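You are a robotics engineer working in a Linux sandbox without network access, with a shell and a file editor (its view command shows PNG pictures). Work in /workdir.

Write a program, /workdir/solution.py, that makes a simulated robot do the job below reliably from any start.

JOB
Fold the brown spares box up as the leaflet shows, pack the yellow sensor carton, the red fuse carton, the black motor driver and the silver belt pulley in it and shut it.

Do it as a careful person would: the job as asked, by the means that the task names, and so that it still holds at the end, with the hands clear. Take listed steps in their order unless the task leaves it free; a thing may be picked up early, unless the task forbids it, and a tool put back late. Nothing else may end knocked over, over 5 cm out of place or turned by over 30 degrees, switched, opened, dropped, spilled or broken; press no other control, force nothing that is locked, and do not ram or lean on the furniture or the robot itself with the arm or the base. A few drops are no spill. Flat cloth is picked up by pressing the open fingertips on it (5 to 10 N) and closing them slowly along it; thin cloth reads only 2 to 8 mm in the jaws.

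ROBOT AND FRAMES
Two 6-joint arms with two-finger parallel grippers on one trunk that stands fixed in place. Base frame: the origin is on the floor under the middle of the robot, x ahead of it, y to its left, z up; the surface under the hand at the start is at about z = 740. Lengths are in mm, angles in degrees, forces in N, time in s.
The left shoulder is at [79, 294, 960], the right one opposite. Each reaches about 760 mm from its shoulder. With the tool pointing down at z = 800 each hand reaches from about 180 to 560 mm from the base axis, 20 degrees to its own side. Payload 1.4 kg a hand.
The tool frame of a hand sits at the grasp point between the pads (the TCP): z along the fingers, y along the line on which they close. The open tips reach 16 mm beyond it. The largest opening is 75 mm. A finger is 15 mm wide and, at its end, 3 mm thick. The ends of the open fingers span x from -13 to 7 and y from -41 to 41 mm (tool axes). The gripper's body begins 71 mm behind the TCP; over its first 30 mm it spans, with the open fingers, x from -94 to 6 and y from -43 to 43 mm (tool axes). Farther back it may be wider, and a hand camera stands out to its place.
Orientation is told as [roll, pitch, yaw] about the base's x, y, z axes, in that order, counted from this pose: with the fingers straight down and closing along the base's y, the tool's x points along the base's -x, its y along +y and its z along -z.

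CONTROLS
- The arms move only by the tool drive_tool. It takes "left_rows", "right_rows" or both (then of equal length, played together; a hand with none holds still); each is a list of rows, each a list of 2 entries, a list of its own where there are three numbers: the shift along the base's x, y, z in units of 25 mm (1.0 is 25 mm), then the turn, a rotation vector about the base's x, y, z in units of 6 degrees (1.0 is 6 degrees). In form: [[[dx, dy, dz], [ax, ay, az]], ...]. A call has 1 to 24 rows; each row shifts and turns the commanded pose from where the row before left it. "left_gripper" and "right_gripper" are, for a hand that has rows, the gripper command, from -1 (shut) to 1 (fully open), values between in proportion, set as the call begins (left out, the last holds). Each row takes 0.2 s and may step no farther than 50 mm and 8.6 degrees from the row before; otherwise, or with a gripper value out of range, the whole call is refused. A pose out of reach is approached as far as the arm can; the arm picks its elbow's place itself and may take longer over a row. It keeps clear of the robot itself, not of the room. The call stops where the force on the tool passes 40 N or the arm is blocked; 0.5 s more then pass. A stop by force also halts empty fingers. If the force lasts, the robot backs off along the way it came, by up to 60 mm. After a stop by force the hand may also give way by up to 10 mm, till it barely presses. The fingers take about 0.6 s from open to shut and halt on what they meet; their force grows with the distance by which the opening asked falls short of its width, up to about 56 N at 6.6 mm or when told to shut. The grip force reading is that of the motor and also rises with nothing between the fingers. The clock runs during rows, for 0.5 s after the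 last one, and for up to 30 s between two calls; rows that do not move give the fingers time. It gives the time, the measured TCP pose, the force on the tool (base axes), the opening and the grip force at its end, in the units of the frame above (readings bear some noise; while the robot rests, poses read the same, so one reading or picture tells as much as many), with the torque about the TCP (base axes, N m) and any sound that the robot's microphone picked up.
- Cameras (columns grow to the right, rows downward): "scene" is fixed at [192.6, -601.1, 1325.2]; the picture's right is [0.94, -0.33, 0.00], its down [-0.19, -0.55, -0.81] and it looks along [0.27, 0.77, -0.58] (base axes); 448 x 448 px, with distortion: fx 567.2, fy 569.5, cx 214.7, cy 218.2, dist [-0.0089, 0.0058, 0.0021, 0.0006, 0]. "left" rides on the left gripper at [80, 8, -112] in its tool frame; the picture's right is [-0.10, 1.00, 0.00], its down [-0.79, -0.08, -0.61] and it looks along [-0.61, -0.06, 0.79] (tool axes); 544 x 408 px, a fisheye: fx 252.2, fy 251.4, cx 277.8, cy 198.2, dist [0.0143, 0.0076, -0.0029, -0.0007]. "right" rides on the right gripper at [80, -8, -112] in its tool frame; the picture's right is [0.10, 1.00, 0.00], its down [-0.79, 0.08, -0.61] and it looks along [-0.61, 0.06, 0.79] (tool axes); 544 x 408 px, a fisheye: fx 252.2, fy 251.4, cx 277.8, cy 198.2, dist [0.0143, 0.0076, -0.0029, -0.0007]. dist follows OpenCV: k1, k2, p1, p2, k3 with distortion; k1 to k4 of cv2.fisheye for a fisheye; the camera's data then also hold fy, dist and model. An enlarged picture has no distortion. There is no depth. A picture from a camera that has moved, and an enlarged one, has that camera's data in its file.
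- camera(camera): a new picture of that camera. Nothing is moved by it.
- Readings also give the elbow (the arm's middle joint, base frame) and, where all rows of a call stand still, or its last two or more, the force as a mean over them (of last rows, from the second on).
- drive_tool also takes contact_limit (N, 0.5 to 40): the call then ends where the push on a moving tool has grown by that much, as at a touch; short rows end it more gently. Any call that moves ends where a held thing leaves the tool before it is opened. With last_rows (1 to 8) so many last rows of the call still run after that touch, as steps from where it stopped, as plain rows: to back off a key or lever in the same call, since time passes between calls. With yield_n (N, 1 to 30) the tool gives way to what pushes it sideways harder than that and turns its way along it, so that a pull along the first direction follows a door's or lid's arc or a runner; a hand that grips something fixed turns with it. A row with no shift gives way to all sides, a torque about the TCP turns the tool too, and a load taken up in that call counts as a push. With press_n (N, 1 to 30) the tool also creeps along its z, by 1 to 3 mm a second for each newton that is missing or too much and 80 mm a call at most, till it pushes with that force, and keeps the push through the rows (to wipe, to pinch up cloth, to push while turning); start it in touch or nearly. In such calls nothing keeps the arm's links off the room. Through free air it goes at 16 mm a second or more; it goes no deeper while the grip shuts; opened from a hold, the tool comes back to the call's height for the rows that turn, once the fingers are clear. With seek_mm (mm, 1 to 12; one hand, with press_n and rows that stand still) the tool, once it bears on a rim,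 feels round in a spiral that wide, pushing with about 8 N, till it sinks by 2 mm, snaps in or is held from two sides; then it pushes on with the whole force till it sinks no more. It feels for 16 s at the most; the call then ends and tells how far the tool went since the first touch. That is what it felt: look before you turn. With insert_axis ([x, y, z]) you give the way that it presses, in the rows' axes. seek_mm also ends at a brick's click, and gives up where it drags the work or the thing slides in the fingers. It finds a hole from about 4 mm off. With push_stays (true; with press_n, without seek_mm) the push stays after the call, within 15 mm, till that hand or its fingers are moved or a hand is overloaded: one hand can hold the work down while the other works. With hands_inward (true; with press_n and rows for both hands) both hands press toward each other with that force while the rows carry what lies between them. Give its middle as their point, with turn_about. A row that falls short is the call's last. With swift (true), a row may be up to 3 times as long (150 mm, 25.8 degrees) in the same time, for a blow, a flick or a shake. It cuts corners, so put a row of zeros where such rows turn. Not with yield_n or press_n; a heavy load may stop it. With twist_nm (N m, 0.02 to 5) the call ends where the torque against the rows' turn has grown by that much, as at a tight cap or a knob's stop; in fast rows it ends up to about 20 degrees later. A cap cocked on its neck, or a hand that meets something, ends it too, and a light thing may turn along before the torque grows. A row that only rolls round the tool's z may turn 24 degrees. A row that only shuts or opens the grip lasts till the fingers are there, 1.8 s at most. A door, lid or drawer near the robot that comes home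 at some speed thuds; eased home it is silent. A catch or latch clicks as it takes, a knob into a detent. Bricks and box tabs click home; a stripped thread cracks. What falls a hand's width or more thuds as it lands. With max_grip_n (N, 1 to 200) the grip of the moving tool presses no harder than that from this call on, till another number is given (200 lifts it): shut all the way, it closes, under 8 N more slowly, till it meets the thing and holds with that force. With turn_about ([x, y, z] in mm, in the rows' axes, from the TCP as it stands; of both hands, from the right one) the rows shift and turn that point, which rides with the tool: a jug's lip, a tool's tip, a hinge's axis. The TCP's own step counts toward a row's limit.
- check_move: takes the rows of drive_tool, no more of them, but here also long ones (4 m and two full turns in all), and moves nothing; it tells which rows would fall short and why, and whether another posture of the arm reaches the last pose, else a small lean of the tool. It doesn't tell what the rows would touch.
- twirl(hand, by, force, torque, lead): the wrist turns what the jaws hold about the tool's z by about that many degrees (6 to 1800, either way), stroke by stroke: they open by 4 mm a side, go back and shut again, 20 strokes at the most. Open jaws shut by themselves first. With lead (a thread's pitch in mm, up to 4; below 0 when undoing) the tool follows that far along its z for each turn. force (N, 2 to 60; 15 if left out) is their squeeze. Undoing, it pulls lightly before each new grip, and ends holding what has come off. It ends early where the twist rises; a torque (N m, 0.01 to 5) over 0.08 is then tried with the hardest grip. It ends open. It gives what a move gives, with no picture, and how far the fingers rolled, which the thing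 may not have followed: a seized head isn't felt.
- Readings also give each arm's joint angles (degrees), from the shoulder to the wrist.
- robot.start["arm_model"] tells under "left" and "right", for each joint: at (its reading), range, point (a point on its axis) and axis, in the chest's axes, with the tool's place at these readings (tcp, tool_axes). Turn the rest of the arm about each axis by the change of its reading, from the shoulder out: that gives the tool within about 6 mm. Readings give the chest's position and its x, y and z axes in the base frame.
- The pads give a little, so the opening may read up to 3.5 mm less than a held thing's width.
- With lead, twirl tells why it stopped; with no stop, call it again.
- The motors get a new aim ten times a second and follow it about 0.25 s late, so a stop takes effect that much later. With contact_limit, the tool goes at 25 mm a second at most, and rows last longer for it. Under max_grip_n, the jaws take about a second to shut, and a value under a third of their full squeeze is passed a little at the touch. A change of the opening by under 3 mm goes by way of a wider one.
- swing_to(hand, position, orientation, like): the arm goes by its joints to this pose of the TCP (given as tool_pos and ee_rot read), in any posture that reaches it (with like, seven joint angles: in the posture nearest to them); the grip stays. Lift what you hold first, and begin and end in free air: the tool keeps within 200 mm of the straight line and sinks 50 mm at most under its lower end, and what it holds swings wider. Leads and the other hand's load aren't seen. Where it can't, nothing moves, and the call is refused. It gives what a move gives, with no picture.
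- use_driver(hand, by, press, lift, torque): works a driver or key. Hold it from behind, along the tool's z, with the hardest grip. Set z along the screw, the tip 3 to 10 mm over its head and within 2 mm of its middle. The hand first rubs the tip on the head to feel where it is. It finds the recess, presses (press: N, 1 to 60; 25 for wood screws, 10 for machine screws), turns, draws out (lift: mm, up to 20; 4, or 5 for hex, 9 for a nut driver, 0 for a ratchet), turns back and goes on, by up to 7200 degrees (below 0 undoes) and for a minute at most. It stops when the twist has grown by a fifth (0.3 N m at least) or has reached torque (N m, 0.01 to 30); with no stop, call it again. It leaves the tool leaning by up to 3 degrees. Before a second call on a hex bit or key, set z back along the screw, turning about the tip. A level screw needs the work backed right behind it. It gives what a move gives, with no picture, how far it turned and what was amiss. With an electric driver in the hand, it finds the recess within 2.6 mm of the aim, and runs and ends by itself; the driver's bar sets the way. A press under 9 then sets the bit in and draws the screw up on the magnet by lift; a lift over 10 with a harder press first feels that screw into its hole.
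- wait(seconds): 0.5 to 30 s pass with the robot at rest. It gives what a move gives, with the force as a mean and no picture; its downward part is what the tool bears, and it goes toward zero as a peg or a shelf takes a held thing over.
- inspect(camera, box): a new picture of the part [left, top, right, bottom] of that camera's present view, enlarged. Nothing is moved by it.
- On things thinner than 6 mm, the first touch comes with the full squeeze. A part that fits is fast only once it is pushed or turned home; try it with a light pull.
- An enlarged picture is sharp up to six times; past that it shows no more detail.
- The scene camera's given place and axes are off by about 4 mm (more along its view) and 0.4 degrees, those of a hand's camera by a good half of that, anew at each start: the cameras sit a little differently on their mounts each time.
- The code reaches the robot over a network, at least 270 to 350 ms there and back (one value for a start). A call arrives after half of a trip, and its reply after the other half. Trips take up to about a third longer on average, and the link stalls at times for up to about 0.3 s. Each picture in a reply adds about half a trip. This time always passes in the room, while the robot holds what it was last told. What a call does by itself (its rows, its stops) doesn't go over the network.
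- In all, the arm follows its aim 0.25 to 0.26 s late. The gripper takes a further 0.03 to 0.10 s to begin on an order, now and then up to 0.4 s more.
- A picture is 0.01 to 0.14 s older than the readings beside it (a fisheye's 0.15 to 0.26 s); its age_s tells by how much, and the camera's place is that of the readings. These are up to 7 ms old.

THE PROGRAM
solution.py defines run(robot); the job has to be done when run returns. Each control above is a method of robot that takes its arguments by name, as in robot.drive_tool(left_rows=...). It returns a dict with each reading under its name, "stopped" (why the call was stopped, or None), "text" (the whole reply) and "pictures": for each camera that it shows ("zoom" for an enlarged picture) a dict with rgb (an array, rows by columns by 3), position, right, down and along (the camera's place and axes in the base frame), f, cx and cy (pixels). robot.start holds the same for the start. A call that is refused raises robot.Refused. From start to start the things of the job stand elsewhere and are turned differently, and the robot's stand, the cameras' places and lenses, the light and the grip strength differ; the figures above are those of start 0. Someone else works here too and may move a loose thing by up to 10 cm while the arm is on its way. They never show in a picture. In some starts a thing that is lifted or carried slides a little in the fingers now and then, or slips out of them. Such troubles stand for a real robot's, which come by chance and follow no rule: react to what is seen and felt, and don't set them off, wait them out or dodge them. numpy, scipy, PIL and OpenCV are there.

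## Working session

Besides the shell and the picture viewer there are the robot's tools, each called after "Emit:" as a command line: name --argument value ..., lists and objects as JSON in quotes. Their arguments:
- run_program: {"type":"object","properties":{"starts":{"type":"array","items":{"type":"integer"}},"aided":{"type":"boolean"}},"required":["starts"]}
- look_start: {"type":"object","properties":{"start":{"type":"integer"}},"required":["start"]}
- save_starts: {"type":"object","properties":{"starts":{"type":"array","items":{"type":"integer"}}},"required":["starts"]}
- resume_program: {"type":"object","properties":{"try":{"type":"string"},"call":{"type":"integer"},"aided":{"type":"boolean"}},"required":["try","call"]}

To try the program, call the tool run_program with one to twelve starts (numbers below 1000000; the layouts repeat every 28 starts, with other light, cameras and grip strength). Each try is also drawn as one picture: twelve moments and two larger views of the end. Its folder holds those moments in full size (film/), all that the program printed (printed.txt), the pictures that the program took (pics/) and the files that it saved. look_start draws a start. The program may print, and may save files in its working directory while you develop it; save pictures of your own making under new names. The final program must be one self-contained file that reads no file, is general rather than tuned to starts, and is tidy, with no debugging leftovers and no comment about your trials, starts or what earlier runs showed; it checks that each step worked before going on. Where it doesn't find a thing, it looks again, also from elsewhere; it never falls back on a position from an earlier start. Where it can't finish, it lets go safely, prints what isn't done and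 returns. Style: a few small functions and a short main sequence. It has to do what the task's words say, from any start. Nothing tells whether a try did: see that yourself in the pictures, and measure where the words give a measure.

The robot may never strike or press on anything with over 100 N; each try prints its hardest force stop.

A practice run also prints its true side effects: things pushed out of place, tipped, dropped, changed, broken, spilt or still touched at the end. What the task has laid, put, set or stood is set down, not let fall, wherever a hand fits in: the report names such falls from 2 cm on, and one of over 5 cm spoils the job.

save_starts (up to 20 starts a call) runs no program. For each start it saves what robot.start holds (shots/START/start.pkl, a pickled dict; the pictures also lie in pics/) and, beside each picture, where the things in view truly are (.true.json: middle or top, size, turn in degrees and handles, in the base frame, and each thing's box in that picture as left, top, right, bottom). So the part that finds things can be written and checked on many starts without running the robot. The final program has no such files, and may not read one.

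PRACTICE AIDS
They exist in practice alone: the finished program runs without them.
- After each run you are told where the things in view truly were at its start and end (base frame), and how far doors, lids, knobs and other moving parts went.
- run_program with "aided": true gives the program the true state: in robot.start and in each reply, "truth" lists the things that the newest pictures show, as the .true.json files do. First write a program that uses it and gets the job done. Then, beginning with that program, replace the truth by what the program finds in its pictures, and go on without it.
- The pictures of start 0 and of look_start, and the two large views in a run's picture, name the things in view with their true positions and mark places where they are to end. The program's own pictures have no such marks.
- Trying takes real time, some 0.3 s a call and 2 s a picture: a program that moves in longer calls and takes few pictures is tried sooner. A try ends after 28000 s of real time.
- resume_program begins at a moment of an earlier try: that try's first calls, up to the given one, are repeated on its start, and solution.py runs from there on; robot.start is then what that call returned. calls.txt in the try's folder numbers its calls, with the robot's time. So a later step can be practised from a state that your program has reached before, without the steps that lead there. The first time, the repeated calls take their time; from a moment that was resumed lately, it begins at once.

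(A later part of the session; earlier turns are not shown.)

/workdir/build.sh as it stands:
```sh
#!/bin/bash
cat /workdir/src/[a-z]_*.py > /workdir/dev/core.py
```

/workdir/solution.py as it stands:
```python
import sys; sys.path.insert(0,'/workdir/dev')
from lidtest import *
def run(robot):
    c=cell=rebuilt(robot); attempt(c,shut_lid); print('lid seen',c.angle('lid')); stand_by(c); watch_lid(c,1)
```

Emit:
resume_program --try "100_start16" --call 391 --aided true

```text
start 16: the program ran to its end; ended at 1002 s after 53 calls; force stops 0; side effects: none; picture: runs/107_start16/film.png
truly, at the start (base frame, mm): brown spares box middle [372.0, 48.0, 741.0], turned 172.0 degrees; yellow sensor carton middle [655.0, 218.0, 750.0], turned 37.0 degrees; brown spares box inside top [372.0, 46.0, 743.0], turned 172.0 degrees; red fuse carton middle [564.0, 177.0, 750.0], turned -126.0 degrees; black motor driver middle [570.0, -73.0, 749.0], turned 22.0 degrees; silver belt pulley middle [558.0, -287.0, 750.0], turned -169.0 degrees; brown spares box right front ear middle [279.0, 165.0, 741.0], turned to -0.0 degrees (shut 90.0, open 0.0); brown spares box right side middle [264.0, 64.0, 741.0], turned to -0.0 degrees (shut 90.0, open 0.0); brown spares box front wall middle [387.0, 149.0, 741.0], turned to -0.0 degrees (shut 90.0, open 0.0); brown spares box wall top middle [391.0, 177.0, 741.0], turned to -0.0 degrees (shut 90.0, open 0.0); brown spares box inner wall middle [396.0, 206.0, 741.0], turned to -0.0 degrees (shut 90.0, open 0.0); brown spares box right back ear middle [249.0, -37.0, 741.0], turned to 0.0 degrees (shut 90.0, open 0.0); brown spares box lid middle [343.0, -149.0, 741.0], turned to 0.0 degrees (shut 90.0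, open 0.0); brown spares box left front ear middle [496.0, 133.0, 741.0], turned to -0.0 degrees (shut 90.0, open 0.0); brown spares box right lid wing middle [245.0, -138.0, 741.0], turned to 0.0 degrees (shut 90.0, open 0.0); brown spares box back wall middle [357.0, -53.0, 741.0], turned to -0.0 degrees (shut 90.0, open 0.0)
truly, at the end (base frame, mm): brown spares box middle [404.0, 60.0, 741.0], turned 178.0 degrees; brown spares box wall top middle [407.0, 134.0, 793.0], turned to 80.3 degrees (shut 90.0, open 0.0); brown spares box front wall middle [407.0, 137.0, 767.0], turned to 89.5 degrees (shut 90.0, open 0.0); brown spares box back wall middle [402.0, -17.0, 767.0], turned to 88.1 degrees (shut 90.0, open 0.0); brown spares box inner wall middle [407.0, 130.0, 768.0], turned to 98.8 degrees (shut 90.0, open 0.0); brown spares box lid middle [404.0, 53.0, 790.0], turned to 93.7 degrees (shut 90.0, open 0.0); brown spares box right side middle [320.0, 63.0, 767.0], turned to 89.8 degrees (shut 90.0, open 0.0); brown spares box left side middle [489.0, 57.0, 767.0], turned to 89.8 degrees (shut 90.0, open 0.0); leaflet middle [732.0, -106.0, 873.0], turned -89.0 degrees; yellow lead middle [410.0, -442.0, 743.0]; yellow plug middle [567.0, -441.0, 746.0], turned -90.0 degrees
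truly, parts that move: brown spares box right front ear turns from 90 (shut) to 0 (open) degrees: -0 at the start, -27.7 to 145.7 on the way, 89.9 at the end; brown spares box right side turns from 90 (shut) to 0 (open) degrees: -0 at the start, -0 to 146.4 on the way, 89.8 at the end; brown spares box front wall turns from 90 (shut) to 0 (open) degrees: -0 at the start, -0.7 to 91.1 on the way, 89.5 at the end; brown spares box wall top turns from 90 (shut) to 0 (open) degrees: -0 at the start, -0.3 to 95.8 on the way, 80.3 at the end; brown spares box inner wall turns from 90 (shut) to 0 (open) degrees: -0 at the start, -1.5 to 111.1 on the way, 98.8 at the end; brown spares box right back ear turns from 90 (shut) to 0 (open) degrees: 0 at the start, -27.7 to 172.1 on the way, 94.2 at the end; brown spares box lid turns from 90 (shut) to 0 (open) degrees: 0 at the start, -0.2 to 93.7 on the way, 93.7 at the end; brown spares box left front ear turns from 90 (shut) to 0 (open) degrees: -0 at the start, -14.4 to 147.2 on the way, 89.6 at the end
lid seen 90.49492345105516
after t969 {'BW': 88.1, 'F': 86.1, 'L': 93.7}
wait t1000 {'BW': 88.1, 'F': 86.1, 'L': 93.7}
```

```bash
cd /workdir && ./ll 30
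```

```text
l(0,73,28) g44 r(0,-272,19) g64 |l(0,73,28) g8.7 (402,51,741,-2,0) F=85|r(0,-145,201) g1.9 l(0,73,28) g9 (402,51,743,-3,1) F=10 L=9|r(0,-237,130) g1.9 l(0,73,28) g8.7 F=47 L=2|r(0,-237,185) g60 l(0,130,115) g60 (402,50,741,-2,0) L=0|r(0,-260,200) | L11 r 306 (401,51,-2) BW=23 L=5 F=46|r(0,-281,66) l(0,78,42) |r(0,-45,108) l(0,78,42) (402,52,741,-2,0) L=24 BW=91|r(0,-30,101) l(0,78,42) L=40|r(0,-26,97) l(0,78,42) L=46|r(0,-15,81)e(-2,5,6) L=60|r(0,-15,81) l(0,125,95) | L12 l 248 (403,57,-3) BW=89 L=63|l(0,70,111) |l(0,55,88) r(0,-15,81) (403,56,741,-2,0) F=123 L=65|l(0,62,50)e(-2,-1,7) r(0,-4,61) (404,60,741,-2,0) F=120 L=82 BW=87|l(0,95,75) r(0,-3,59) L=85 F=92|l(0,48,54)e(-2,3,-8) r(0,-3,59) F=88 BW=91 L=92|r(0,-155,115) |l(0,130,115) F=86 BW=88|l(-20,40,110) | L13 l 294 (403,61,-2) L=90 F=90 FG=90 NG=90|l(0,155,115) r(0,-155,115) |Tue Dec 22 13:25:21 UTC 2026
```

```bash
cd /workdir && ./build.sh && cp dev/core.py solution.py && cp -r src bak/src_108 && python3 -c "import solution" && wc solution.py
```

```text
 1817 10907 88696 solution.py
```

Emit:
run_program --starts '[18,19,20,21]'

```text
start 18: the program ran to its end; ended at 1079 s after 460 calls; force stops 0; side effects: none; picture: runs/108_start18/film.png
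truly, at the start (base frame, mm): brown spares box middle [304.0, 66.0, 741.0], turned -161.0 degrees; yellow sensor carton middle [557.0, 122.0, 750.0], turned -74.0 degrees; brown spares box inside top [305.0, 64.0, 743.0], turned -161.0 degrees; red fuse carton middle [477.0, 183.0, 750.0], turned 17.0 degrees; black motor driver middle [524.0, -30.0, 749.0], turned 11.0 degrees; silver belt pulley middle [550.0, -229.0, 750.0], turned -169.0 degrees; brown spares box right lid wing middle [278.0, -158.0, 741.0], turned to 0.0 degrees (shut 90.0, open 0.0); brown spares box lid middle [370.0, -122.0, 741.0], turned to 0.0 degrees (shut 90.0, open 0.0); brown spares box right back ear middle [234.0, -67.0, 741.0], turned to 0.0 degrees (shut 90.0, open 0.0); brown spares box front wall middle [270.0, 162.0, 741.0], turned to -0.0 degrees (shut 90.0, open 0.0); brown spares box back wall middle [338.0, -31.0, 741.0], turned to -0.0 degrees (shut 90.0, open 0.0); brown spares box wall top middle [261.0, 189.0, 741.0], turned to -0.0 degrees (shut 90.0, open 0.0); brown spares box left front ear middle [373.0, 199.0, 741.0], turned to -0.0 degrees (shut 90.0, open 0.0); brown spares box inner wall middle [251.0, 216.0, 741.0], turned to -0.0 degrees (shut 90.0, open 0.0); brown spares box lid flap middle [400.0, -210.0, 741.0], turned to 0.0 degrees (shut 90.0, open 0.0); brown spares box left side middle [408.0, 102.0, 741.0], turned to -0.0 degrees (shut 90.0, open 0.0)
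truly, at the end (base frame, mm): brown spares box middle [411.0, 53.0, 741.0], turned 179.0 degrees; brown spares box wall top middle [413.0, 127.0, 793.0], turned to 80.3 degrees (shut 90.0, open 0.0); brown spares box front wall middle [413.0, 130.0, 767.0], turned to 89.5 degrees (shut 90.0, open 0.0); brown spares box inner wall middle [413.0, 123.0, 768.0], turned to 98.8 degrees (shut 90.0, open 0.0); brown spares box back wall middle [409.0, -24.0, 767.0], turned to 87.9 degrees (shut 90.0, open 0.0); brown spares box lid flap middle [413.0, 119.0, 765.0], turned to 85.2 degrees (shut 90.0, open 0.0); brown spares box right back ear middle [354.0, -17.0, 767.0], turned to 91.9 degrees (shut 90.0, open 0.0); brown spares box lid middle [411.0, 47.0, 789.0], turned to 94.6 degrees (shut 90.0, open 0.0); brown spares box right lid wing middle [336.0, 51.0, 770.0], turned to 102.3 degrees (shut 90.0, open 0.0); brown spares box right side middle [327.0, 56.0, 767.0], turned to 89.8 degrees (shut 90.0, open 0.0); brown spares box left side middle [495.0, 51.0, 767.0], turned to 89.8 degrees (shut 90.0, open 0.0); leaflet middle [702.0, -51.0, 873.0], turned -91.0 degrees; yellow lead middle [360.0, -392.0, 743.0]; yellow plug middle [517.0, -391.0, 746.0], turned -90.0 degrees; yellow lead middle [360.0, -432.0, 743.0]; yellow plug middle [517.0, -431.0, 746.0], turned -90.0 degrees
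truly, parts that move: brown spares box right lid wing turns from 90 (shut) to 0 (open) degrees: 0 at the start, 0 to 172 on the way, 102.3 at the end; brown spares box lid turns from 90 (shut) to 0 (open) degrees: 0 at the start, -0.2 to 94.6 on the way, 94.6 at the end; brown spares box right back ear turns from 90 (shut) to 0 (open) degrees: 0 at the start, -74.1 to 172.1 on the way, 91.9 at the end; brown spares box front wall turns from 90 (shut) to 0 (open) degrees: -0 at the start, -3.6 to 90.5 on the way, 89.5 at the end; brown spares box back wall turns from 90 (shut) to 0 (open) degrees: -0 at the start, -1.1 to 90.8 on the way, 87.9 at the end; brown spares box wall top turns from 90 (shut) to 0 (open) degrees: -0 at the start, -0.2 to 98.4 on the way, 80.3 at the end; brown spares box left front ear turns from 90 (shut) to 0 (open) degrees: -0 at the start, -75.6 to 146.1 on the way, 89.6 at the end; brown spares box inner wall turns from 90 (shut) to 0 (open) degrees: -0 at the start, -1.9 to 111.5 on the way, 98.8 at the end
Done: far side wall up
Done: near side wall up
Done: front ears in
Done: back ears in
Done: front wall rolled over
Done: near wing up
Done: far wing up
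Done: flap up
Done: yellow sensor carton packed
Done: red fuse carton packed
Done: black motor driver packed
Done: silver belt pulley packed
Done: parts checked
Done: lid shut
Done: hands clear

start 19: the program ran to its end; ended at 871 s after 391 calls; force stops 0; side effects: none; picture: runs/108_start19/film.png
truly, at the start (base frame, mm): brown spares box middle [416.0, 80.0, 741.0], turned 174.0 degrees; yellow sensor carton middle [625.0, 171.0, 750.0], turned 166.0 degrees; brown spares box inside top [415.0, 79.0, 743.0], turned 174.0 degrees; red fuse carton middle [631.0, 46.0, 750.0], turned -90.0 degrees; black motor driver middle [611.0, -39.0, 749.0], turned -137.0 degrees; silver belt pulley middle [569.0, -194.0, 750.0], turned 176.0 degrees; brown spares box right front ear middle [318.0, 194.0, 741.0], turned to -0.0 degrees (shut 90.0, open 0.0); brown spares box front wall middle [427.0, 182.0, 741.0], turned to -0.0 degrees (shut 90.0, open 0.0); brown spares box wall top middle [430.0, 211.0, 741.0], turned to -0.0 degrees (shut 90.0, open 0.0); brown spares box inner wall middle [433.0, 239.0, 741.0], turned to -0.0 degrees (shut 90.0, open 0.0); brown spares box right side middle [306.0, 92.0, 741.0], turned to -0.0 degrees (shut 90.0, open 0.0); brown spares box right lid wing middle [295.0, -110.0, 741.0], turned to 0.0 degrees (shut 90.0, open 0.0); brown spares box lid middle [394.0, -118.0, 741.0], turned to 0.0 degrees (shut 90.0, open 0.0); brown spares box lid flap middle [384.0, -209.0, 741.0], turned to 0.0 degrees (shut 90.0, open 0.0); brown spares box right back ear middle [296.0, -9.0, 741.0], turned to 0.0 degrees (shut 90.0, open 0.0); brown spares box back wall middle [404.0, -21.0, 741.0], turned to -0.0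 degrees (shut 90.0, open 0.0)
truly, at the end (base frame, mm): brown spares box middle [416.0, 128.0, 741.0], turned -180.0 degrees; yellow sensor carton middle [625.0, 171.0, 750.0], turned 166.0 degrees; brown spares box inside top [416.0, 126.0, 743.0], turned -180.0 degrees; red fuse carton middle [631.0, 46.0, 750.0], turned -90.0 degrees; black motor driver middle [611.0, -39.0, 749.0], turned -137.0 degrees; silver belt pulley middle [569.0, -194.0, 750.0], turned 176.0 degrees; brown spares box wall top middle [416.0, 201.0, 793.0], turned to 80.6 degrees (shut 90.0, open 0.0); brown spares box right side middle [332.0, 128.0, 767.0], turned to 88.8 degrees (shut 90.0, open 0.0); brown spares box right lid wing middle [341.0, -75.0, 761.0], turned to 102.2 degrees (shut 90.0, open 0.0); brown spares box inner wall middle [416.0, 197.0, 768.0], turned to 98.4 degrees (shut 90.0, open 0.0); brown spares box front wall middle [416.0, 205.0, 767.0], turned to 89.5 degrees (shut 90.0, open 0.0); brown spares box right back ear middle [360.0, 59.0, 768.0], turned to 100.1 degrees (shut 90.0, open 0.0); brown spares box lid flap middle [417.0, -164.0, 742.0], turned to 0.2 degrees (shut 90.0, open 0.0); brown spares box lid middle [417.0, -72.0, 741.0], turned to 0.0 degrees (shut 90.0, open 0.0); brown spares box left side middle [501.0, 128.0, 767.0], turned to 88.7 degrees (shut 90.0, open 0.0); brown spares box left back ear middle [472.0, 56.0, 768.0], turned to 92.1 degrees (shut 90.0, open 0.0)
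truly, parts that move: brown spares box right front ear turns from 90 (shut) to 0 (open) degrees: -0 at the start, -73.5 to 145.3 on the way, 89.6 at the end; brown spares box front wall turns from 90 (shut) to 0 (open) degrees: -0 at the start, -1.4 to 90.5 on the way, 89.5 at the end; brown spares box wall top turns from 90 (shut) to 0 (open) degrees: -0 at the start, -0.3 to 98.1 on the way, 80.6 at the end; brown spares box inner wall turns from 90 (shut) to 0 (open) degrees: -0 at the start, -1.8 to 107.4 on the way, 98.4 at the end; brown spares box right side turns from 90 (shut) to 0 (open) degrees: -0 at the start, -0 to 159.5 on the way, 88.8 at the end; brown spares box right lid wing turns from 90 (shut) to 0 (open) degrees: 0 at the start, 0 to 172 on the way, 102.2 at the end; brown spares box lid turns from 90 (shut) to 0 (open) degrees: 0 at the start, -0.2 to 1.2 on the way, 0 at the end; brown spares box lid flap turns from 90 (shut) to 0 (open) degrees: 0 at the start, 0 to 0.3 on the way, 0.2 at the end
Done: far side wall up
Done: near side wall up
Done: front ears in
Done: back ears in
Trouble: a move fell short
Trouble: a move fell short
Done: front wall rolled over
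Done: near wing up
Trouble: a move fell short
Trouble: a move fell short
Trouble: a move fell short
Trouble: a move fell short
Not done: far wing up, flap up, yellow sensor carton packed, red fuse carton packed, black motor driver packed, silver belt pulley packed, parts checked, lid shut, hands clear

start 20: the program ran to its end; ended at 768 s after 331 calls; force stops 0; side effects: none; picture: runs/108_start20/film.png
truly, at the start (base frame, mm): brown spares box middle [365.0, 19.0, 741.0], turned 153.0 degrees; yellow sensor carton middle [574.0, 256.0, 750.0], turned 117.0 degrees; brown spares box inside top [364.0, 18.0, 743.0], turned 153.0 degrees; red fuse carton middle [563.0, 110.0, 750.0], turned -57.0 degrees; black motor driver middle [573.0, -118.0, 749.0], turned 139.0 degrees; silver belt pulley middle [440.0, -230.0, 750.0], turned -51.0 degrees; brown spares box left lid wing middle [361.0, -206.0, 741.0], turned to 0.0 degrees (shut 90.0, open 0.0); brown spares box left back ear middle [416.0, -121.0, 741.0], turned to 0.0 degrees (shut 90.0, open 0.0); brown spares box lid middle [274.0, -158.0, 741.0], turned to 0.0 degrees (shut 90.0, open 0.0); brown spares box back wall middle [318.0, -72.0, 741.0], turned to -0.0 degrees (shut 90.0, open 0.0); brown spares box right front ear middle [314.0, 161.0, 741.0], turned to -0.0 degrees (shut 90.0, open 0.0); brown spares box lid flap middle [232.0, -240.0, 741.0], turned to 0.0 degrees (shut 90.0, open 0.0); brown spares box right side middle [267.0, 70.0, 741.0], turned to -0.0 degrees (shut 90.0, open 0.0); brown spares box left side middle [463.0, -31.0, 741.0], turned to -0.0 degrees (shut 90.0, open 0.0); brown spares box right lid wing middle [184.0, -115.0, 741.0],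 turned to 0.0 degrees (shut 90.0, open 0.0); brown spares box front wall middle [412.0, 110.0, 741.0], turned to -0.0 degrees (shut 90.0, open 0.0)
truly, at the end (base frame, mm): brown spares box middle [412.0, 20.0, 741.0], turned -180.0 degrees; yellow sensor carton middle [574.0, 256.0, 750.0], turned 117.0 degrees; brown spares box inside top [412.0, 18.0, 743.0], turned -180.0 degrees; red fuse carton middle [436.0, 346.0, 750.0], turned 0.0 degrees; silver belt pulley middle [372.0, -342.0, 750.0], turned -48.0 degrees; brown spares box inner wall middle [411.0, 106.0, 804.0], turned to 32.7 degrees (shut 90.0, open 0.0); brown spares box wall top middle [411.0, 127.0, 785.0], turned to 56.4 degrees (shut 90.0, open 0.0); brown spares box right back ear middle [356.0, -49.0, 767.0], turned to 100.2 degrees (shut 90.0, open 0.0); brown spares box right lid wing middle [314.0, -183.0, 742.0], turned to 0.2 degrees (shut 90.0, open 0.0); brown spares box right front ear middle [357.0, 94.0, 767.0], turned to 87.2 degrees (shut 90.0, open 0.0); brown spares box front wall middle [411.0, 112.0, 762.0], turned to 52.0 degrees (shut 90.0, open 0.0); brown spares box lid middle [413.0, -180.0, 742.0], turned to -0.1 degrees (shut 90.0, open 0.0); brown spares box back wall middle [412.0, -83.0, 742.0], turned to 0.1 degrees (shut 90.0, open 0.0); brown spares box right side middle [328.0, 19.0, 767.0], turned to 89.8 degrees (shut 90.0, open 0.0); brown spares box left back ear middle [471.0, -48.0, 770.0], turned to 100.6 degrees (shut 90.0, open 0.0); brown spares box lid flap middle [413.0, -272.0, 742.0], turned to 0.6 degrees (shut 90.0, open 0.0)
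truly, parts that move: brown spares box left lid wing turns from 90 (shut) to 0 (open) degrees: 0 at the start, 0 to 0.2 on the way, 0.1 at the end; brown spares box left back ear turns from 90 (shut) to 0 (open) degrees: 0 at the start, -11 to 172.1 on the way, 100.6 at the end; brown spares box lid turns from 90 (shut) to 0 (open) degrees: 0 at the start, -0.2 to 0.8 on the way, -0.1 at the end; brown spares box back wall turns from 90 (shut) to 0 (open) degrees: -0 at the start, -1.1 to 0.2 on the way, 0.1 at the end; brown spares box right front ear turns from 90 (shut) to 0 (open) degrees: -0 at the start, -69.5 to 145.6 on the way, 87.2 at the end; brown spares box lid flap turns from 90 (shut) to 0 (open) degrees: 0 at the start, 0 to 0.6 on the way, 0.6 at the end; brown spares box right side turns from 90 (shut) to 0 (open) degrees: -0 at the start, -0 to 158.3 on the way, 89.8 at the end; brown spares box left side turns from 90 (shut) to 0 (open) degrees: -0 at the start, -0 to 140.1 on the way, 83.1 at the end
Done: far side wall up
Done: near side wall up
Done: front ears in
Done: back ears in
Trouble: a move fell short
Trouble: a move fell short
Trouble: a move fell short
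Trouble: a move fell short
Not done: front wall rolled over, near wing up, far wing up, flap up, yellow sensor carton packed, red fuse carton packed, black motor driver packed, silver belt pulley packed, parts checked, lid shut, hands clear

start 21: the program ran to its end; ended at 1130 s after 506 calls; force stops 1, the hardest at 40 N; side effects: none; picture: runs/108_start21/film.png
truly, at the start (base frame, mm): brown spares box middle [282.0, 43.0, 741.0], turned -163.0 degrees; yellow sensor carton middle [517.0, 126.0, 750.0], turned 108.0 degrees; brown spares box inside top [282.0, 41.0, 743.0], turned -163.0 degrees; red fuse carton middle [467.0, 233.0, 750.0], turned 5.0 degrees; black motor driver middle [519.0, -34.0, 749.0], turned 73.0 degrees; silver belt pulley middle [527.0, -157.0, 750.0], turned -88.0 degrees; brown spares box left front ear middle [357.0, 173.0, 741.0], turned to -0.0 degrees (shut 90.0, open 0.0); brown spares box wall top middle [244.0, 169.0, 741.0], turned to -0.0 degrees (shut 90.0, open 0.0); brown spares box inner wall middle [236.0, 196.0, 741.0], turned to -0.0 degrees (shut 90.0, open 0.0); brown spares box front wall middle [252.0, 141.0, 741.0], turned to -0.0 degrees (shut 90.0, open 0.0); brown spares box left side middle [387.0, 75.0, 741.0], turned to -0.0 degrees (shut 90.0, open 0.0); yellow plug middle [203.0, -431.0, 746.0], turned -90.0 degrees; yellow plug middle [203.0, -471.0, 746.0], turned -90.0 degrees; yellow plug middle [203.0, -391.0, 746.0], turned -90.0 degrees; yellow lead middle [360.0, -432.0, 743.0]; yellow lead middle [360.0, -472.0, 743.0]
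truly, at the end (base frame, mm): brown spares box middle [401.0, 59.0, 741.0], turned 180.0 degrees; brown spares box wall top middle [401.0, 133.0, 793.0], turned to 82.1 degrees (shut 90.0, open 0.0); brown spares box front wall middle [401.0, 136.0, 767.0], turned to 89.5 degrees (shut 90.0, open 0.0); brown spares box back wall middle [400.0, -19.0, 767.0], turned to 87.8 degrees (shut 90.0, open 0.0); brown spares box inner wall middle [401.0, 129.0, 768.0], turned to 97.0 degrees (shut 90.0, open 0.0); brown spares box lid flap middle [401.0, 124.0, 768.0], turned to 86.3 degrees (shut 90.0, open 0.0); brown spares box right back ear middle [345.0, -13.0, 767.0], turned to 92.1 degrees (shut 90.0, open 0.0); brown spares box lid middle [401.0, 52.0, 791.0], turned to 93.5 degrees (shut 90.0, open 0.0); brown spares box right lid wing middle [325.0, 55.0, 772.0], turned to 101.3 degrees (shut 90.0, open 0.0); brown spares box right side middle [317.0, 59.0, 767.0], turned to 89.8 degrees (shut 90.0, open 0.0); brown spares box left side middle [485.0, 59.0, 767.0], turned to 89.7 degrees (shut 90.0, open 0.0); leaflet middle [684.0, 40.0, 873.0], turned -90.0 degrees; yellow lead middle [360.0, -392.0, 743.0]; yellow plug middle [517.0, -391.0, 746.0], turned -90.0 degrees; yellow lead middle [360.0, -432.0, 743.0]; yellow plug middle [517.0, -431.0, 746.0], turned -90.0 degrees
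truly, parts that move: brown spares box left front ear turns from 90 (shut) to 0 (open) degrees: -0 at the start, -37.2 to 146.3 on the way, 89.6 at the end; brown spares box wall top turns from 90 (shut) to 0 (open) degrees: -0 at the start, -0.3 to 98.3 on the way, 82.1 at the end; brown spares box inner wall turns from 90 (shut) to 0 (open) degrees: -0 at the start, -1.6 to 109.7 on the way, 97 at the end; brown spares box front wall turns from 90 (shut) to 0 (open) degrees: -0 at the start, -2.1 to 90.5 on the way, 89.5 at the end; brown spares box left side turns from 90 (shut) to 0 (open) degrees: -0 at the start, -0 to 149.3 on the way, 89.7 at the end; brown spares box right front ear turns from 90 (shut) to 0 (open) degrees: -0 at the start, -74 to 147.2 on the way, 89.7 at the end; brown spares box lid turns from 90 (shut) to 0 (open) degrees: 0 at the start, -0.2 to 93.5 on the way, 93.5 at the end; brown spares box back wall turns from 90 (shut) to 0 (open) degrees: -0 at the start, -1.1 to 90.6 on the way, 87.8 at the end
Trouble: stopped in row 12 (left hand): the force on the tool passed its limit at 40 N (the readings are from after the stop); the commanded pose is now the measured one
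Done: far side wall up
Done: near side wall up
Done: front ears in
Done: back ears in
Done: front wall rolled over
Done: near wing up
Done: far wing up
Done: flap up
Done: yellow sensor carton packed
Done: red fuse carton packed
Done: black motor driver packed
Done: silver belt pulley packed
Done: parts checked
Done: lid shut
Done: hands clear
```

View /workdir/runs/108_start20/film.png

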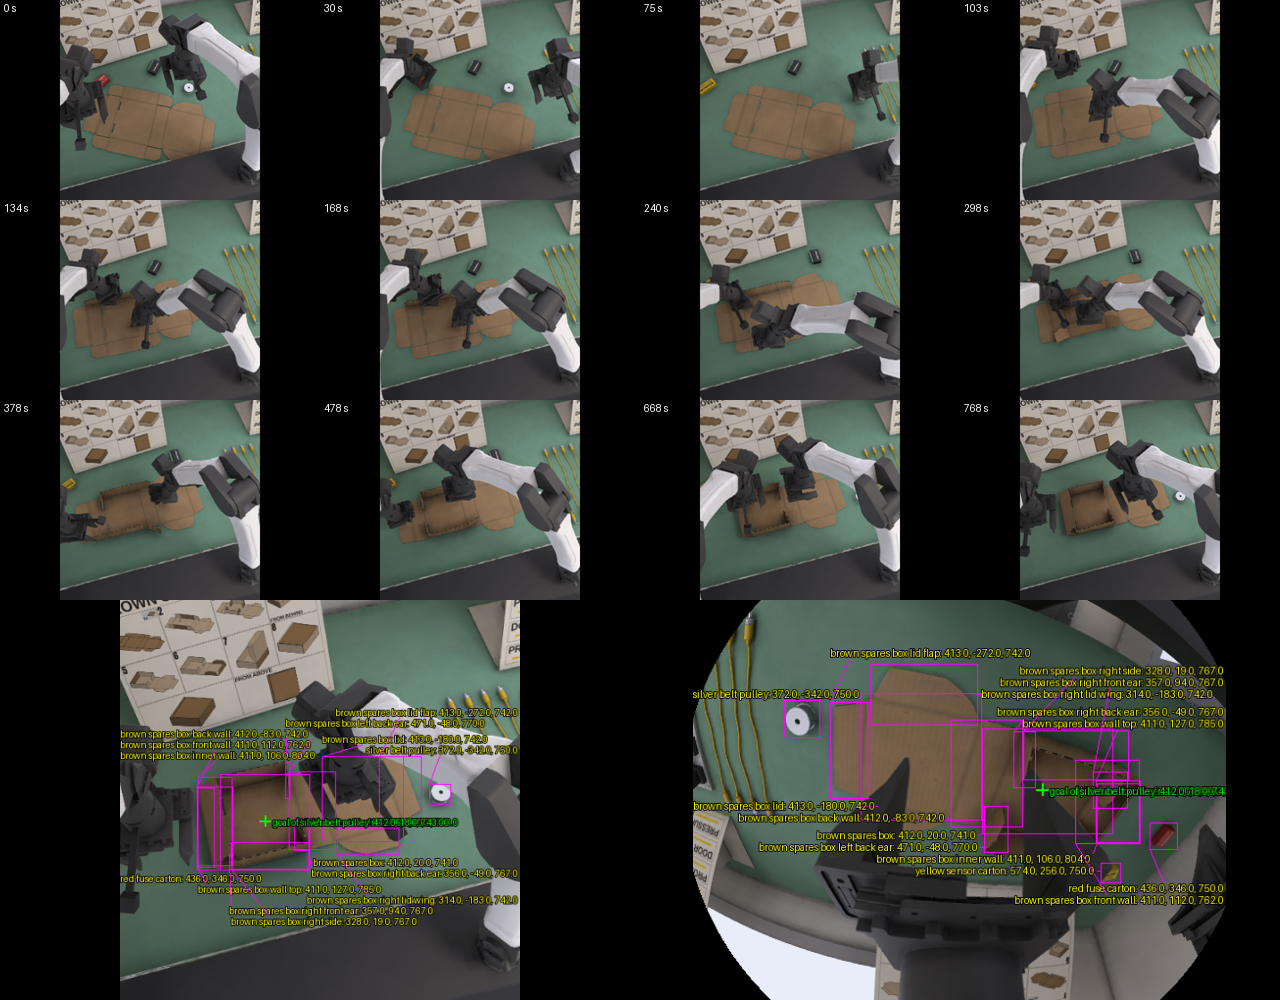

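```bash
cd /workdir; cat src/c_arm.py src/d_cell.py
```

```text
# ---------------------------------------------------------------------------- the arms

JOINTS = [0, 1, 3, 4, 5, 6]
SERVO = np.array([80, 80, 80, 10, 10, 10]) * RAD      # N m per degree of lag
FRICTION = np.array([0.3, 1.05, 0.7, 0.7, 0.6, 0.55])  # lag of a slowly moving joint
FLEX = np.array([0.05, 0.05, 0.05, 0.7, 1.05, 0])     # degrees per N m that the readings miss
LEAST_ELBOW = 33                                       # a straighter arm is not where it reads
TRUNK_FRONT = 155
MOST_STRETCH = 125, 20.5                               # of the command beyond the tool; more reads as blocked

# What makes a reading differ from the truth: joint offsets, the shoulder's pose, sag, link lengths,
# a remainder that changes from pose to pose, and the camera's mount.
FAULT_SPREAD = np.array([1, 1.5, 1.5, 3, 2, 3, 6, 6, 6, 1.2, 1.2, 0.3, 0.1, 0.1, 0.2, 0.2, 2, 2, 2,
                         1, 1, 0.8, 0.2, 0.2, 0.2, 0.3, 0.3, 0.3, 0.2, 0.2, 0.2])
FAULT_MEAN = np.r_[np.zeros(14), 0.7, 1.05, np.zeros(15)]
REMAINDER, OF_TOOL = np.arange(19, 25), 25

FINGER_END = np.array([0, 0, 15.5])
NO_FORCE = np.zeros(3)


class Way(namedtuple("Way", "point axes tip force pace", defaults=(FINGER_END, NO_FORCE, 30))):
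    """The tool's point tip goes to point (box frame) by pace mm a row, and pushes with force."""

    def but(self, **changes):
        return self._replace(**changes)

    def shifted(self, shift, **changes):
        return self._replace(point=self.point + shift, **changes)


class Arm:
    """An arm's kinematics, and the commands that make its soft joints give a true pose and force."""

    margin = 0.3   # kept from the ends of the joints' ranges

    def __init__(self, hand, start):
        model, chest = start["arm_model"][hand], np.array([0, 0, 960.0])
        self.hand = hand
        self.zero, self.limits = np.array(model["at"])[JOINTS], np.array(model["range"])[JOINTS]
        self.limits[2, 0] = LEAST_ELBOW
        self.pivots, self.axes = np.array(model["point"])[JOINTS] + chest, unit(np.array(model["axis"])[JOINTS])
        self.tool = np.array(model["tcp"]) + chest, turn(turn_of(np.array(model["tool_axes"]).T))
        self.mounts, self.cast, self.trim = [], None, np.zeros(6)
        self.command = self.goal = self.joints = self.lag = self.spring = None
        self.adrift = False   # after a stop the command is only roughly known, till the arm next rests in free air

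    def forward(self, joints):
        """Tool place and axes, their rates per joint and the joints' pivots."""
        spin, shift, axes, pivots = np.eye(3), np.zeros(3), [], []
        for axis, pivot, angle in zip(self.axes, self.pivots, joints - self.zero):
            axes.append(spin @ axis)
            pivots.append(spin @ pivot + shift)
            spin = spin @ turn(axis * angle)
            shift = pivots[-1] - spin @ pivot
        place, axes, pivots = spin @ self.tool[0] + shift, np.array(axes), np.array(pivots)
        return place, spin @ self.tool[1], np.r_[np.cross(axes, place - pivots).T * RAD, axes.T], pivots

    def inverse(self, place, axes, joints=None):
        """Joint angles for a pose as the arm reads it, or None."""
        if joints is None:
            reach = place - self.pivots[0]
            joints = np.array([np.arctan2(reach[1], reach[0]) / RAD * self.axes[0, 2], 40, 90, 50, 90, 0])
        for _ in range(40):
            now, now_axes, rates, _ = self.forward(joints)
            miss = np.r_[place - now, turn_of(axes @ now_axes.T)]
            if np.abs(miss).max() < 0.05:
                return joints
            step = np.linalg.solve(rates.T @ rates + 0.01 * np.eye(6), rates.T @ miss)
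            joints = joints + step * min(1, 25 / np.abs(step).max())
        return None

    def slack(self, joints):
        """Distance of the joint that is nearest to an end of its range."""
        return -99 if joints is None else np.minimum(joints - self.limits[:, 0], self.limits[:, 1] - joints).min()

    def fault_effects(self, joints):
        """Shift and turn of the tool per unit of each fault."""
        place, axes, rates, pivots = self.forward(joints)
        masses = [pivots[2], pivots[3], place - axes @ [44, 0, 100]]
        loads = [sum(np.cross(m - pivots[k], -0.0118 * UP) @ rates[3:, k] for m in masses[min(k - 1, 2):])
                 for k in range(1, 5)]
        links = np.c_[unit(pivots[2] - pivots[1]), unit(pivots[3] - pivots[2]), rates[3:, 1]]
        none, same = np.zeros((3, 3)), np.eye(3)
        return np.hstack([rates, np.block([[same, skew(pivots[0] - place) * RAD], [none, same]]),
                          rates[:, 1:5] * loads, np.r_[links, none], np.eye(6),
                          np.block([[axes, skew(axes @ MOUNTS[self.hand][0]) @ axes * RAD], [none, axes]])])

    def true_pose(self, joints, faults):
        place, axes = self.forward(joints)[:2]
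        error = self.fault_effects(joints)[:, :OF_TOOL] @ faults[:OF_TOOL]
        return place + error[:3], turn(error[3:]) @ axes

    def bent(self, joints):
        """Joint readings less the bending that a push brings about."""
        return joints - (self.joints + self.spring - joints) * SERVO * FLEX * self.spring.any()

    def true_inverse(self, place, axes, faults, joints):
        """Joint readings, near to these, at which the tool truly has a pose; or None."""
        for _ in range(2):
            if joints is not None:
                error = self.fault_effects(joints)[:, :OF_TOOL] @ faults[:OF_TOOL]
                joints = self.inverse(place - error[:3], turn(-error[3:]) @ axes, joints)
        return joints

    def settings(self, place, axes, tip, force, faults):
        """Command that takes the tool on to a true pose, pushing with force at tip."""
        joints = self.true_inverse(place, axes, faults, self.joints)
        if joints is None:
            raise Trouble(f"the {self.hand} hand cannot reach {place.round()}")
        rates = self.forward(joints)[2]
        torques = rates.T @ np.r_[force / RAD, np.cross(axes @ tip, force)] / 1000
        most = FRICTION * (1 - 0.3 * np.clip((np.abs(joints - self.joints) - 0.5) / 2, 0, 1))
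        self.lag, self.joints = np.clip(self.lag + (joints - self.joints) * FRICTION * 4, -most, most), joints
        spring = torques * (1 / SERVO + FLEX)
        stretch = np.linalg.norm((rates @ spring).reshape(2, 3), axis=1) / MOST_STRETCH
        self.spring = spring / max(1, *stretch)
        wanted = joints + self.spring + self.lag + self.trim
        if self.slack(wanted) < self.margin:
            raise Trouble(f"the {self.hand} hand cannot reach {place.round()}")
        return self.forward(wanted)[:2]

    def commands(self, ways, origin, frame, faults):
        """Poses to command, one a row, so that the tool follows ways given in a frame."""
        poses = []
        for way in ways:
            place, axes, force = self.goal
            tip = np.array(way.tip, float)
            start, end, push = place + axes @ tip, origin + frame @ way.point, frame @ way.force
            spin = turn_of(frame @ way.axes @ axes.T)
            count = 1 + int(max(np.linalg.norm(end - start) / way.pace, np.linalg.norm(spin) / 7,
                                np.linalg.norm((push - force) / [2, 2, 5])))
            for part in np.arange(1, count + 1) / count:
                tilted = turn(spin * part) @ axes
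                self.goal = start + (end - start) * part - tilted @ tip, tilted, force + (push - force) * part
                poses.append(self.settings(*self.goal[:2], tip, self.goal[2], faults))
        return poses


def between(start, end, part):
    return start[0] + (end[0] - start[0]) * part, turn(turn_of(end[1] @ start[1].T) * part) @ start[1]


def within_rows(start, poses):
    """The poses, with more between those that lie farther apart than a row may step."""
    path = []
    for a, b in zip([start] + poses, poses):
        count = int(max(np.linalg.norm(b[0] - a[0]) / 49, np.linalg.norm(turn_of(b[1] @ a[1].T)) / 8.5)) + 1
        path += [between(a, b, part) for part in np.arange(1, count + 1) / count]
    return path


def rows_of(path):
    """Rows of drive_tool that lead from the first pose of a path through the others."""
    return [[((b[0] - a[0]) / 25).tolist(), (turn_of(b[1] @ a[1].T) / 6).tolist()] for a, b in zip(path, path[1:])]


# ---------------------------------------------------------------------------- robot and box together

FAULTS = {"left": np.arange(31), "right": np.arange(31, 62)}
POSE = np.arange(62, 65)
ANGLES = np.arange(65, 65 + len(NAMES))
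BASE_FRAME = np.array([0, 0, TABLE]), np.eye(3)

Fit = namedtuple("Fit", "state doubt agreeing strain")


def box_frame(state):
    x, y, yaw = state[POSE]
    return np.array([x, y, TABLE]), turn(UP * yaw)


def placed(state, points, owners):
    """Base-frame places of points of the flat blank, and the panels' turns and shifts."""
    origin, frame = box_frame(state)
    turns, shifts = folded(state[ANGLES])
    turns, shifts = frame @ turns, shifts @ frame.T + origin
    return np.einsum("nij,nj->ni", turns[owners], points) + shifts[owners], turns, shifts


def box_shape(view, state):
    return view.shape(placed(state, CONTOUR[0], CONTOUR[2])[0], CONTOUR[2])


def overlap(view, state):
    """Card-coloured less mat-coloured pixels within the box's outline."""
    return float((box_shape(view, state) * view.tone).sum())


def rim_contrast(view, state, name):
    """How well the picture shows the free rim of a panel, and of what it carries, where the state has it."""
    panel = PANELS[name]
    use = CARRIED_BY[RIM[2], NAMES.index(name)] & (RIM[0] @ panel.outward > panel.hinge + 5)
    points, turns, _ = placed(state, RIM[0][use], RIM[2][use])
    turns = turns[RIM[2][use]]
    normals = np.einsum("nij,nj->ni", turns, RIM[1][use])
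    facing = np.abs((unit(view.place - points) * turns[:, :, 2]).sum(1))
    contrast = view.contrast(*view.across(points, normals, np.cross(turns[:, :, 2], normals))[:2])
    return (contrast * np.clip(facing / 0.25, 0.5, 1)).mean()


def climb(score, start, steps):
    """Pattern search for the highest score."""
    best, top = start, score(start)
    for size in (1, 0.5, 0.25, 0.125):
        for _ in range(12):
            trials = [best + sign * size * step for step in steps for sign in (1, -1)]
            scores = [score(trial) for trial in trials]
            if max(scores) <= top:
                break
            best, top = trials[int(np.argmax(scores))], max(scores)
    return best, top


def rim_gaps(view, state, reach):
    """Misses of the box's visible rim, and their rates per camera shift and turn and per box state."""
    points, turns, shifts = placed(state, RIM[0], RIM[2])
    normals, faces = np.einsum("nij,nj->ni", turns[RIM[2]], RIM[1]), turns[RIM[2], :, 2]
    sight = view.place - points
    points = points - faces * (np.sign((sight * normals).sum(1) * (sight * faces).sum(1)) * CARD / 2)[:, None]
    pixels, outward, slopes = view.across(points, normals, np.cross(faces, normals))
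    beyond = sample(box_shape(view, state), (pixels + 5 * outward)[:, None] / 2, cv2.INTER_NEAREST)[:, 0]
    gaps, found = view.card_edges(pixels, outward, reach)
    use = found & (beyond == 0)
    points, slopes = points[use], slopes[use]
    hinges = np.einsum("kij,kj->ki", turns, HINGES) + shifts
    swings = np.cross(np.einsum("kij,kj->ki", turns, HINGE_AXES), points[:, None] - hinges)
    by_angle = np.einsum("nki,ni->nk", swings, slopes) * CARRIED_BY[RIM[2][use]] * RAD
    by_yaw = np.cross(points - box_frame(state)[0], slopes)[:, 2] * RAD
    by_camera = -np.c_[slopes, np.cross(points - view.place, slopes) * RAD]
    return gaps[use], by_camera, np.c_[slopes[:, :2], by_yaw, by_angle]


class Cell:
    """The robot, with one running estimate of its arms' faults, the box's pose and its crease angles."""

    def __init__(self, robot):
        self.robot, self.reply, self.clicks, self.carried = robot, robot.start, 0, None
        self.arms = {hand: Arm(hand, robot.start) for hand in HANDS}
        self.state = np.r_[FAULT_MEAN, FAULT_MEAN, 350, 50, 0, np.zeros(len(NAMES))]
        self.doubt = np.diag(np.r_[FAULT_SPREAD, FAULT_SPREAD, 200, 200, 90, np.full(len(NAMES), 0.01)] ** 2)
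        for hand in HANDS:
            self.resume(hand)

    def joints(self, hand):
        return np.array(self.reply[hand + "_joint angles"])[JOINTS]

    def reading(self, hand):
        """The tool's place and axes as the robot reads them."""
        roll, pitch, yaw = self.reply[hand + "_ee_rot"]
        axes = turn(UP * yaw) @ turn(V * pitch) @ turn(U * roll) @ DOWNWARD
        return np.array(self.reply[hand + "_tool_pos"], float), axes

    def gap(self, hand):
        return self.reply[hand + "_finger_gap"]

    def tip(self, hand, tip=FINGER_END, frame=None):
        """Where a point of the tool is, in the box frame unless another is given."""
        arm = self.arms[hand]
        place, axes = arm.true_pose(arm.bent(self.joints(hand)), self.state[FAULTS[hand]])
        origin, frame = frame or box_frame(self.state)
        return (place + axes @ tip - origin) @ frame

    def resume(self, hand, command=None):
        """Goes on from where the arm is."""
        arm = self.arms[hand]
        arm.joints, arm.lag, arm.spring = self.joints(hand), np.zeros(6), np.zeros(6)
        arm.command, arm.adrift = command or self.reading(hand), False
        arm.goal = *arm.true_pose(arm.joints, self.state[FAULTS[hand]]), np.zeros(3)

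    def move(self, ways, gaps=None, hold=1, frame=None, **options):
        """Takes the hands along their ways together, then rests for some rows; gaps are finger openings."""
        frame, gaps = frame or box_frame(self.state), gaps or {}
        arms = {hand: copy(self.arms[hand]) for hand in HANDS if hand in ways or hand in gaps}
        paths = {hand: arm.commands(ways.get(hand, []), *frame, self.state[FAULTS[hand]]) for hand, arm in arms.items()}
        self.arms.update(arms)
        while any(paths.values()) or hold:
            paths, hold = self.drive(paths, gaps, hold, options), 0
        for hand, arm in arms.items():
            if arm.adrift and not arm.spring.any() and self.tip(hand)[2] > WALL + 8:
                self.resume(hand, arm.forward(self.joints(hand) + arm.lag + arm.trim)[:2])

    def travel(self, ways, gaps=None, **options):
        """A move whose ways are given over the table, not in the box frame."""
        self.move(ways, gaps, frame=BASE_FRAME, **options)

    def drive(self, paths, gaps, hold, options):
        """Commands as much of the paths as one call takes, and returns what is left of them."""
        starts = {hand: self.arms[hand].command for hand in paths}
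        paths = {hand: [starts[hand]] + within_rows(starts[hand], path) for hand, path in paths.items()}
        count = max(map(len, paths.values())) + hold
        paths = {hand: (path + path[-1:] * count)[:count] for hand, path in paths.items()}
        rows = {hand + "_rows": rows_of(path[:25]) for hand, path in paths.items()}
        grips = {hand + "_gripper": gap / 37.5 - 1 for hand, gap in gaps.items()}
        self.reply = self.robot.drive_tool(**rows, **grips, **options)
        text, stopped, last = self.reply["text"], self.reply["stopped"], min(24, count - 1)
        self.clicks += text.count("click")
        short, row = "short by" in text, re.search(r"row (\d+)", stopped or text)
        row = min(int(row[1]), last) if row and (stopped or short) else last
        if stopped:
            rest = {hand: path[max(row, 2):] or path[-1:] for hand, path in paths.items()}
            return self.after_stop(rest, at_end=row >= last - hold)
        for hand, path in paths.items():
            self.arms[hand].command = path[row]
            self.arms[hand].adrift |= short
        if short:
            raise Trouble("a move fell short")
        return {hand: path[row + 1:] for hand, path in paths.items()}

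    def after_stop(self, rest, at_end):
        """The paths to go on with after a harmless stop: a held thing has left, or a move's last push is blocked."""
        stopped = self.reply["stopped"]
        for hand, arm in self.arms.items():
            rest.setdefault(hand, [arm.command])
            arm.command, arm.adrift = self.reading(hand), True
            if "blocked" in stopped and hand in stopped:
                rest[hand][-1] = between(arm.command, rest[hand][-1], 0.85)
        if "held thing left" in stopped:
            self.carried = None
        elif not ("blocked" in stopped and at_end):
            raise Trouble(stopped)
        return rest

    def pause(self, seconds):
        self.reply = self.robot.wait(seconds=seconds)

    def feasible(self, hand, choices):
        """The key of the first of some lists of ways that the hand can follow with room to spare."""
        for key, ways in choices.items():
            arm = copy(self.arms[hand])
            arm.margin = 6
            try:
                arm.commands(ways, *box_frame(self.state), self.state[FAULTS[hand]])
                return key
            except Trouble:
                continue
        raise Trouble(f"the {hand} hand cannot reach its work")

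    def reaches(self, hand, way, spare=5):
        """Whether the hand can take up a way's pose over the table, with room to spare for its joints and camera."""
        arm, place = self.arms[hand], BASE_FRAME[0] + way.point - way.axes @ way.tip
        if (place + way.axes @ MOUNTS[hand][0])[0] < TRUNK_FRONT + 40:
            return False
        joints = arm.true_inverse(place, way.axes, self.state[FAULTS[hand]], arm.inverse(place, way.axes))
        return arm.slack(joints) > spare

    def miss(self, hand, way, frame=None):
        return way.point - self.tip(hand, way.tip, frame)

    def swing(self, hand, point, axes):
        """Takes a hand by its joints to a point over the table; its command is then known for sure."""
        place, tilt = BASE_FRAME[0] + point, axes @ DOWNWARD
        euler = np.r_[np.arctan2(tilt[2, 1], tilt[2, 2]), -np.arcsin(tilt[2, 0]), np.arctan2(tilt[1, 0], tilt[0, 0])]
        self.reply = self.robot.swing_to(hand=hand, position=place.tolist(), orientation=(euler / RAD).tolist())
        self.resume(hand, (place, axes))

    def angle(self, name):
        return self.state[ANGLES[NAMES.index(name)]]

    def expect(self, name, angle, spread=6.0):
        """Notes that a crease has been worked and should now stand near this angle."""
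        index = ANGLES[NAMES.index(name)]
        self.forget([index], [angle], [spread])

    def forget(self, indices, values, spreads):
        self.state[indices] = values
        self.doubt[indices, :] = self.doubt[:, indices] = 0
        self.doubt[indices, indices] = np.square(spreads)

    def aim_camera(self, hand, view, state):
        """Sets the view's camera pose; returns its shift and turn per unit of each fault."""
        arm, joints = self.arms[hand], self.joints(hand)
        mount = np.median(arm.mounts, axis=0) if arm.mounts else np.zeros(6)
        place, axes = arm.forward(joints)[:2]
        effects = arm.fault_effects(joints)
        error = effects @ state[FAULTS[hand]]
        axes = turn(error[3:]) @ axes
        stalk = axes @ (MOUNTS[hand][0] + mount[:3])
        view.place, view.axes = place + error[:3] + stalk, axes @ turn(mount[3:]) @ MOUNTS[hand][1]
        return np.r_[effects[:3] - skew(stalk) @ effects[3:] * RAD, effects[3:]]

    def view(self, hand):
        arm = self.arms[hand]
        view = View(self.robot.camera(camera=hand)["pictures"][hand], arm.cast)
        arm.cast = view.cast
        if not arm.goal[2].any():
            arm.trim += 0.25 * np.clip(arm.joints - self.joints(hand), -1, 1)
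        if len(arm.mounts) < 5 and self.gap(hand) > 74.5:
            arm.mounts.append(camera_mount(hand, view))
        self.forget(FAULTS[hand][REMAINDER], 0, FAULT_SPREAD[REMAINDER])
        self.aim_camera(hand, view, self.state)
        return view

    def fit(self, hand, view, guess, leeway):
        """The estimate that fits the box's rim in a view, if the box may have moved by leeway."""
        doubt, state = self.doubt.copy(), guess.copy()
        doubt[POSE, POSE] += np.square([leeway, leeway, leeway / 3])
        stiffness = np.linalg.inv(doubt)
        for reach in (24, 16, 10, 6, 4, 3, 3):
            by_fault = self.aim_camera(hand, view, state)
            gaps, by_camera, by_box = rim_gaps(view, state, reach)
            slopes = np.zeros((len(gaps), len(state)))
            slopes[:, FAULTS[hand]], slopes[:, POSE[0]:] = by_camera @ by_fault, by_box
            step, total = robust_step(slopes, gaps, max(0.5, reach / 5), stiffness, self.state - state, looseness=6)
            state += step
        change, agreeing = state - self.state, int((np.abs(gaps - slopes @ step) < 1).sum())
        return Fit(state, np.linalg.inv(total), agreeing, change @ stiffness @ change)

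    def update(self, hand, view, guess, leeway):
        """Takes a view into the estimate and notes in it how many rim points agree."""
        fit = self.fit(hand, view, self.state, leeway)
        if fit.strain > 15 or np.abs(guess - fit.state)[POSE].max() > 8:
            others = self.fit(hand, view, guess, leeway), self.fit(hand, view, guess, 80)
            fit = max(zip((fit, *others), (0, 0, 12)), key=lambda f: f[0].agreeing / 3 - f[0].strain - f[1])[0]
        view.agreeing = fit.agreeing if fit.agreeing >= 30 and fit.strain < 60 else 0
        if view.agreeing:
            self.state, self.doubt = fit.state, fit.doubt
        self.aim_camera(hand, view, self.state)
        return view

    def choose(self, view, shapes):
        """Takes on the one of some sets of crease angles that fits a view best."""
        def score(shape):
            state = self.state.copy()
            state[ANGLES[[NAMES.index(name) for name in shape]]] = list(shape.values())
            return rim_contrast(view, state, next(iter(shape))) + overlap(view, state) / 1000

        for name, angle in max(shapes, key=score).items():
            self.expect(name, angle, 4)

    def look(self, hand, creases=(), leeway=1.0, shapes=()):
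        """Finds the box anew in a hand's picture, with no trust in the named creases, or in one of some shapes."""
        view, axes = self.view(hand), np.eye(len(self.state))
        for name in creases:
            self.choose(view, [{name: angle} for angle in range(-60 if name.endswith(" ear") else 0, 121, 3)])
        if shapes:
            self.choose(view, shapes)
        guess, _ = climb(lambda s: overlap(view, s) - 4 * np.linalg.norm((s - self.state)[POSE] * [1, 1, 3]),
                         self.state, axes[POSE] * [[24], [24], [8]])
        return self.update(hand, view, guess, leeway)

    def find_blank(self, hand):
        """Searches a hand's picture for the flat blank, wherever it lies."""
        view, axes = self.view(hand), np.eye(len(self.state))
        seeds = []
        for yaw in range(-180, 180, 30):
            for y in (-150, 50, 250):
                seed = self.state.copy()
                seed[POSE] = 340, y, yaw
                seeds.append(climb(lambda s: overlap(view, s), seed, axes[POSE] * [[60], [60], [20]]))
        guess = max(seeds, key=lambda seed: seed[1])[0]
        self.forget(POSE, guess[POSE], [40, 40, 15])
        return self.update(hand, view, guess, 0)
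```

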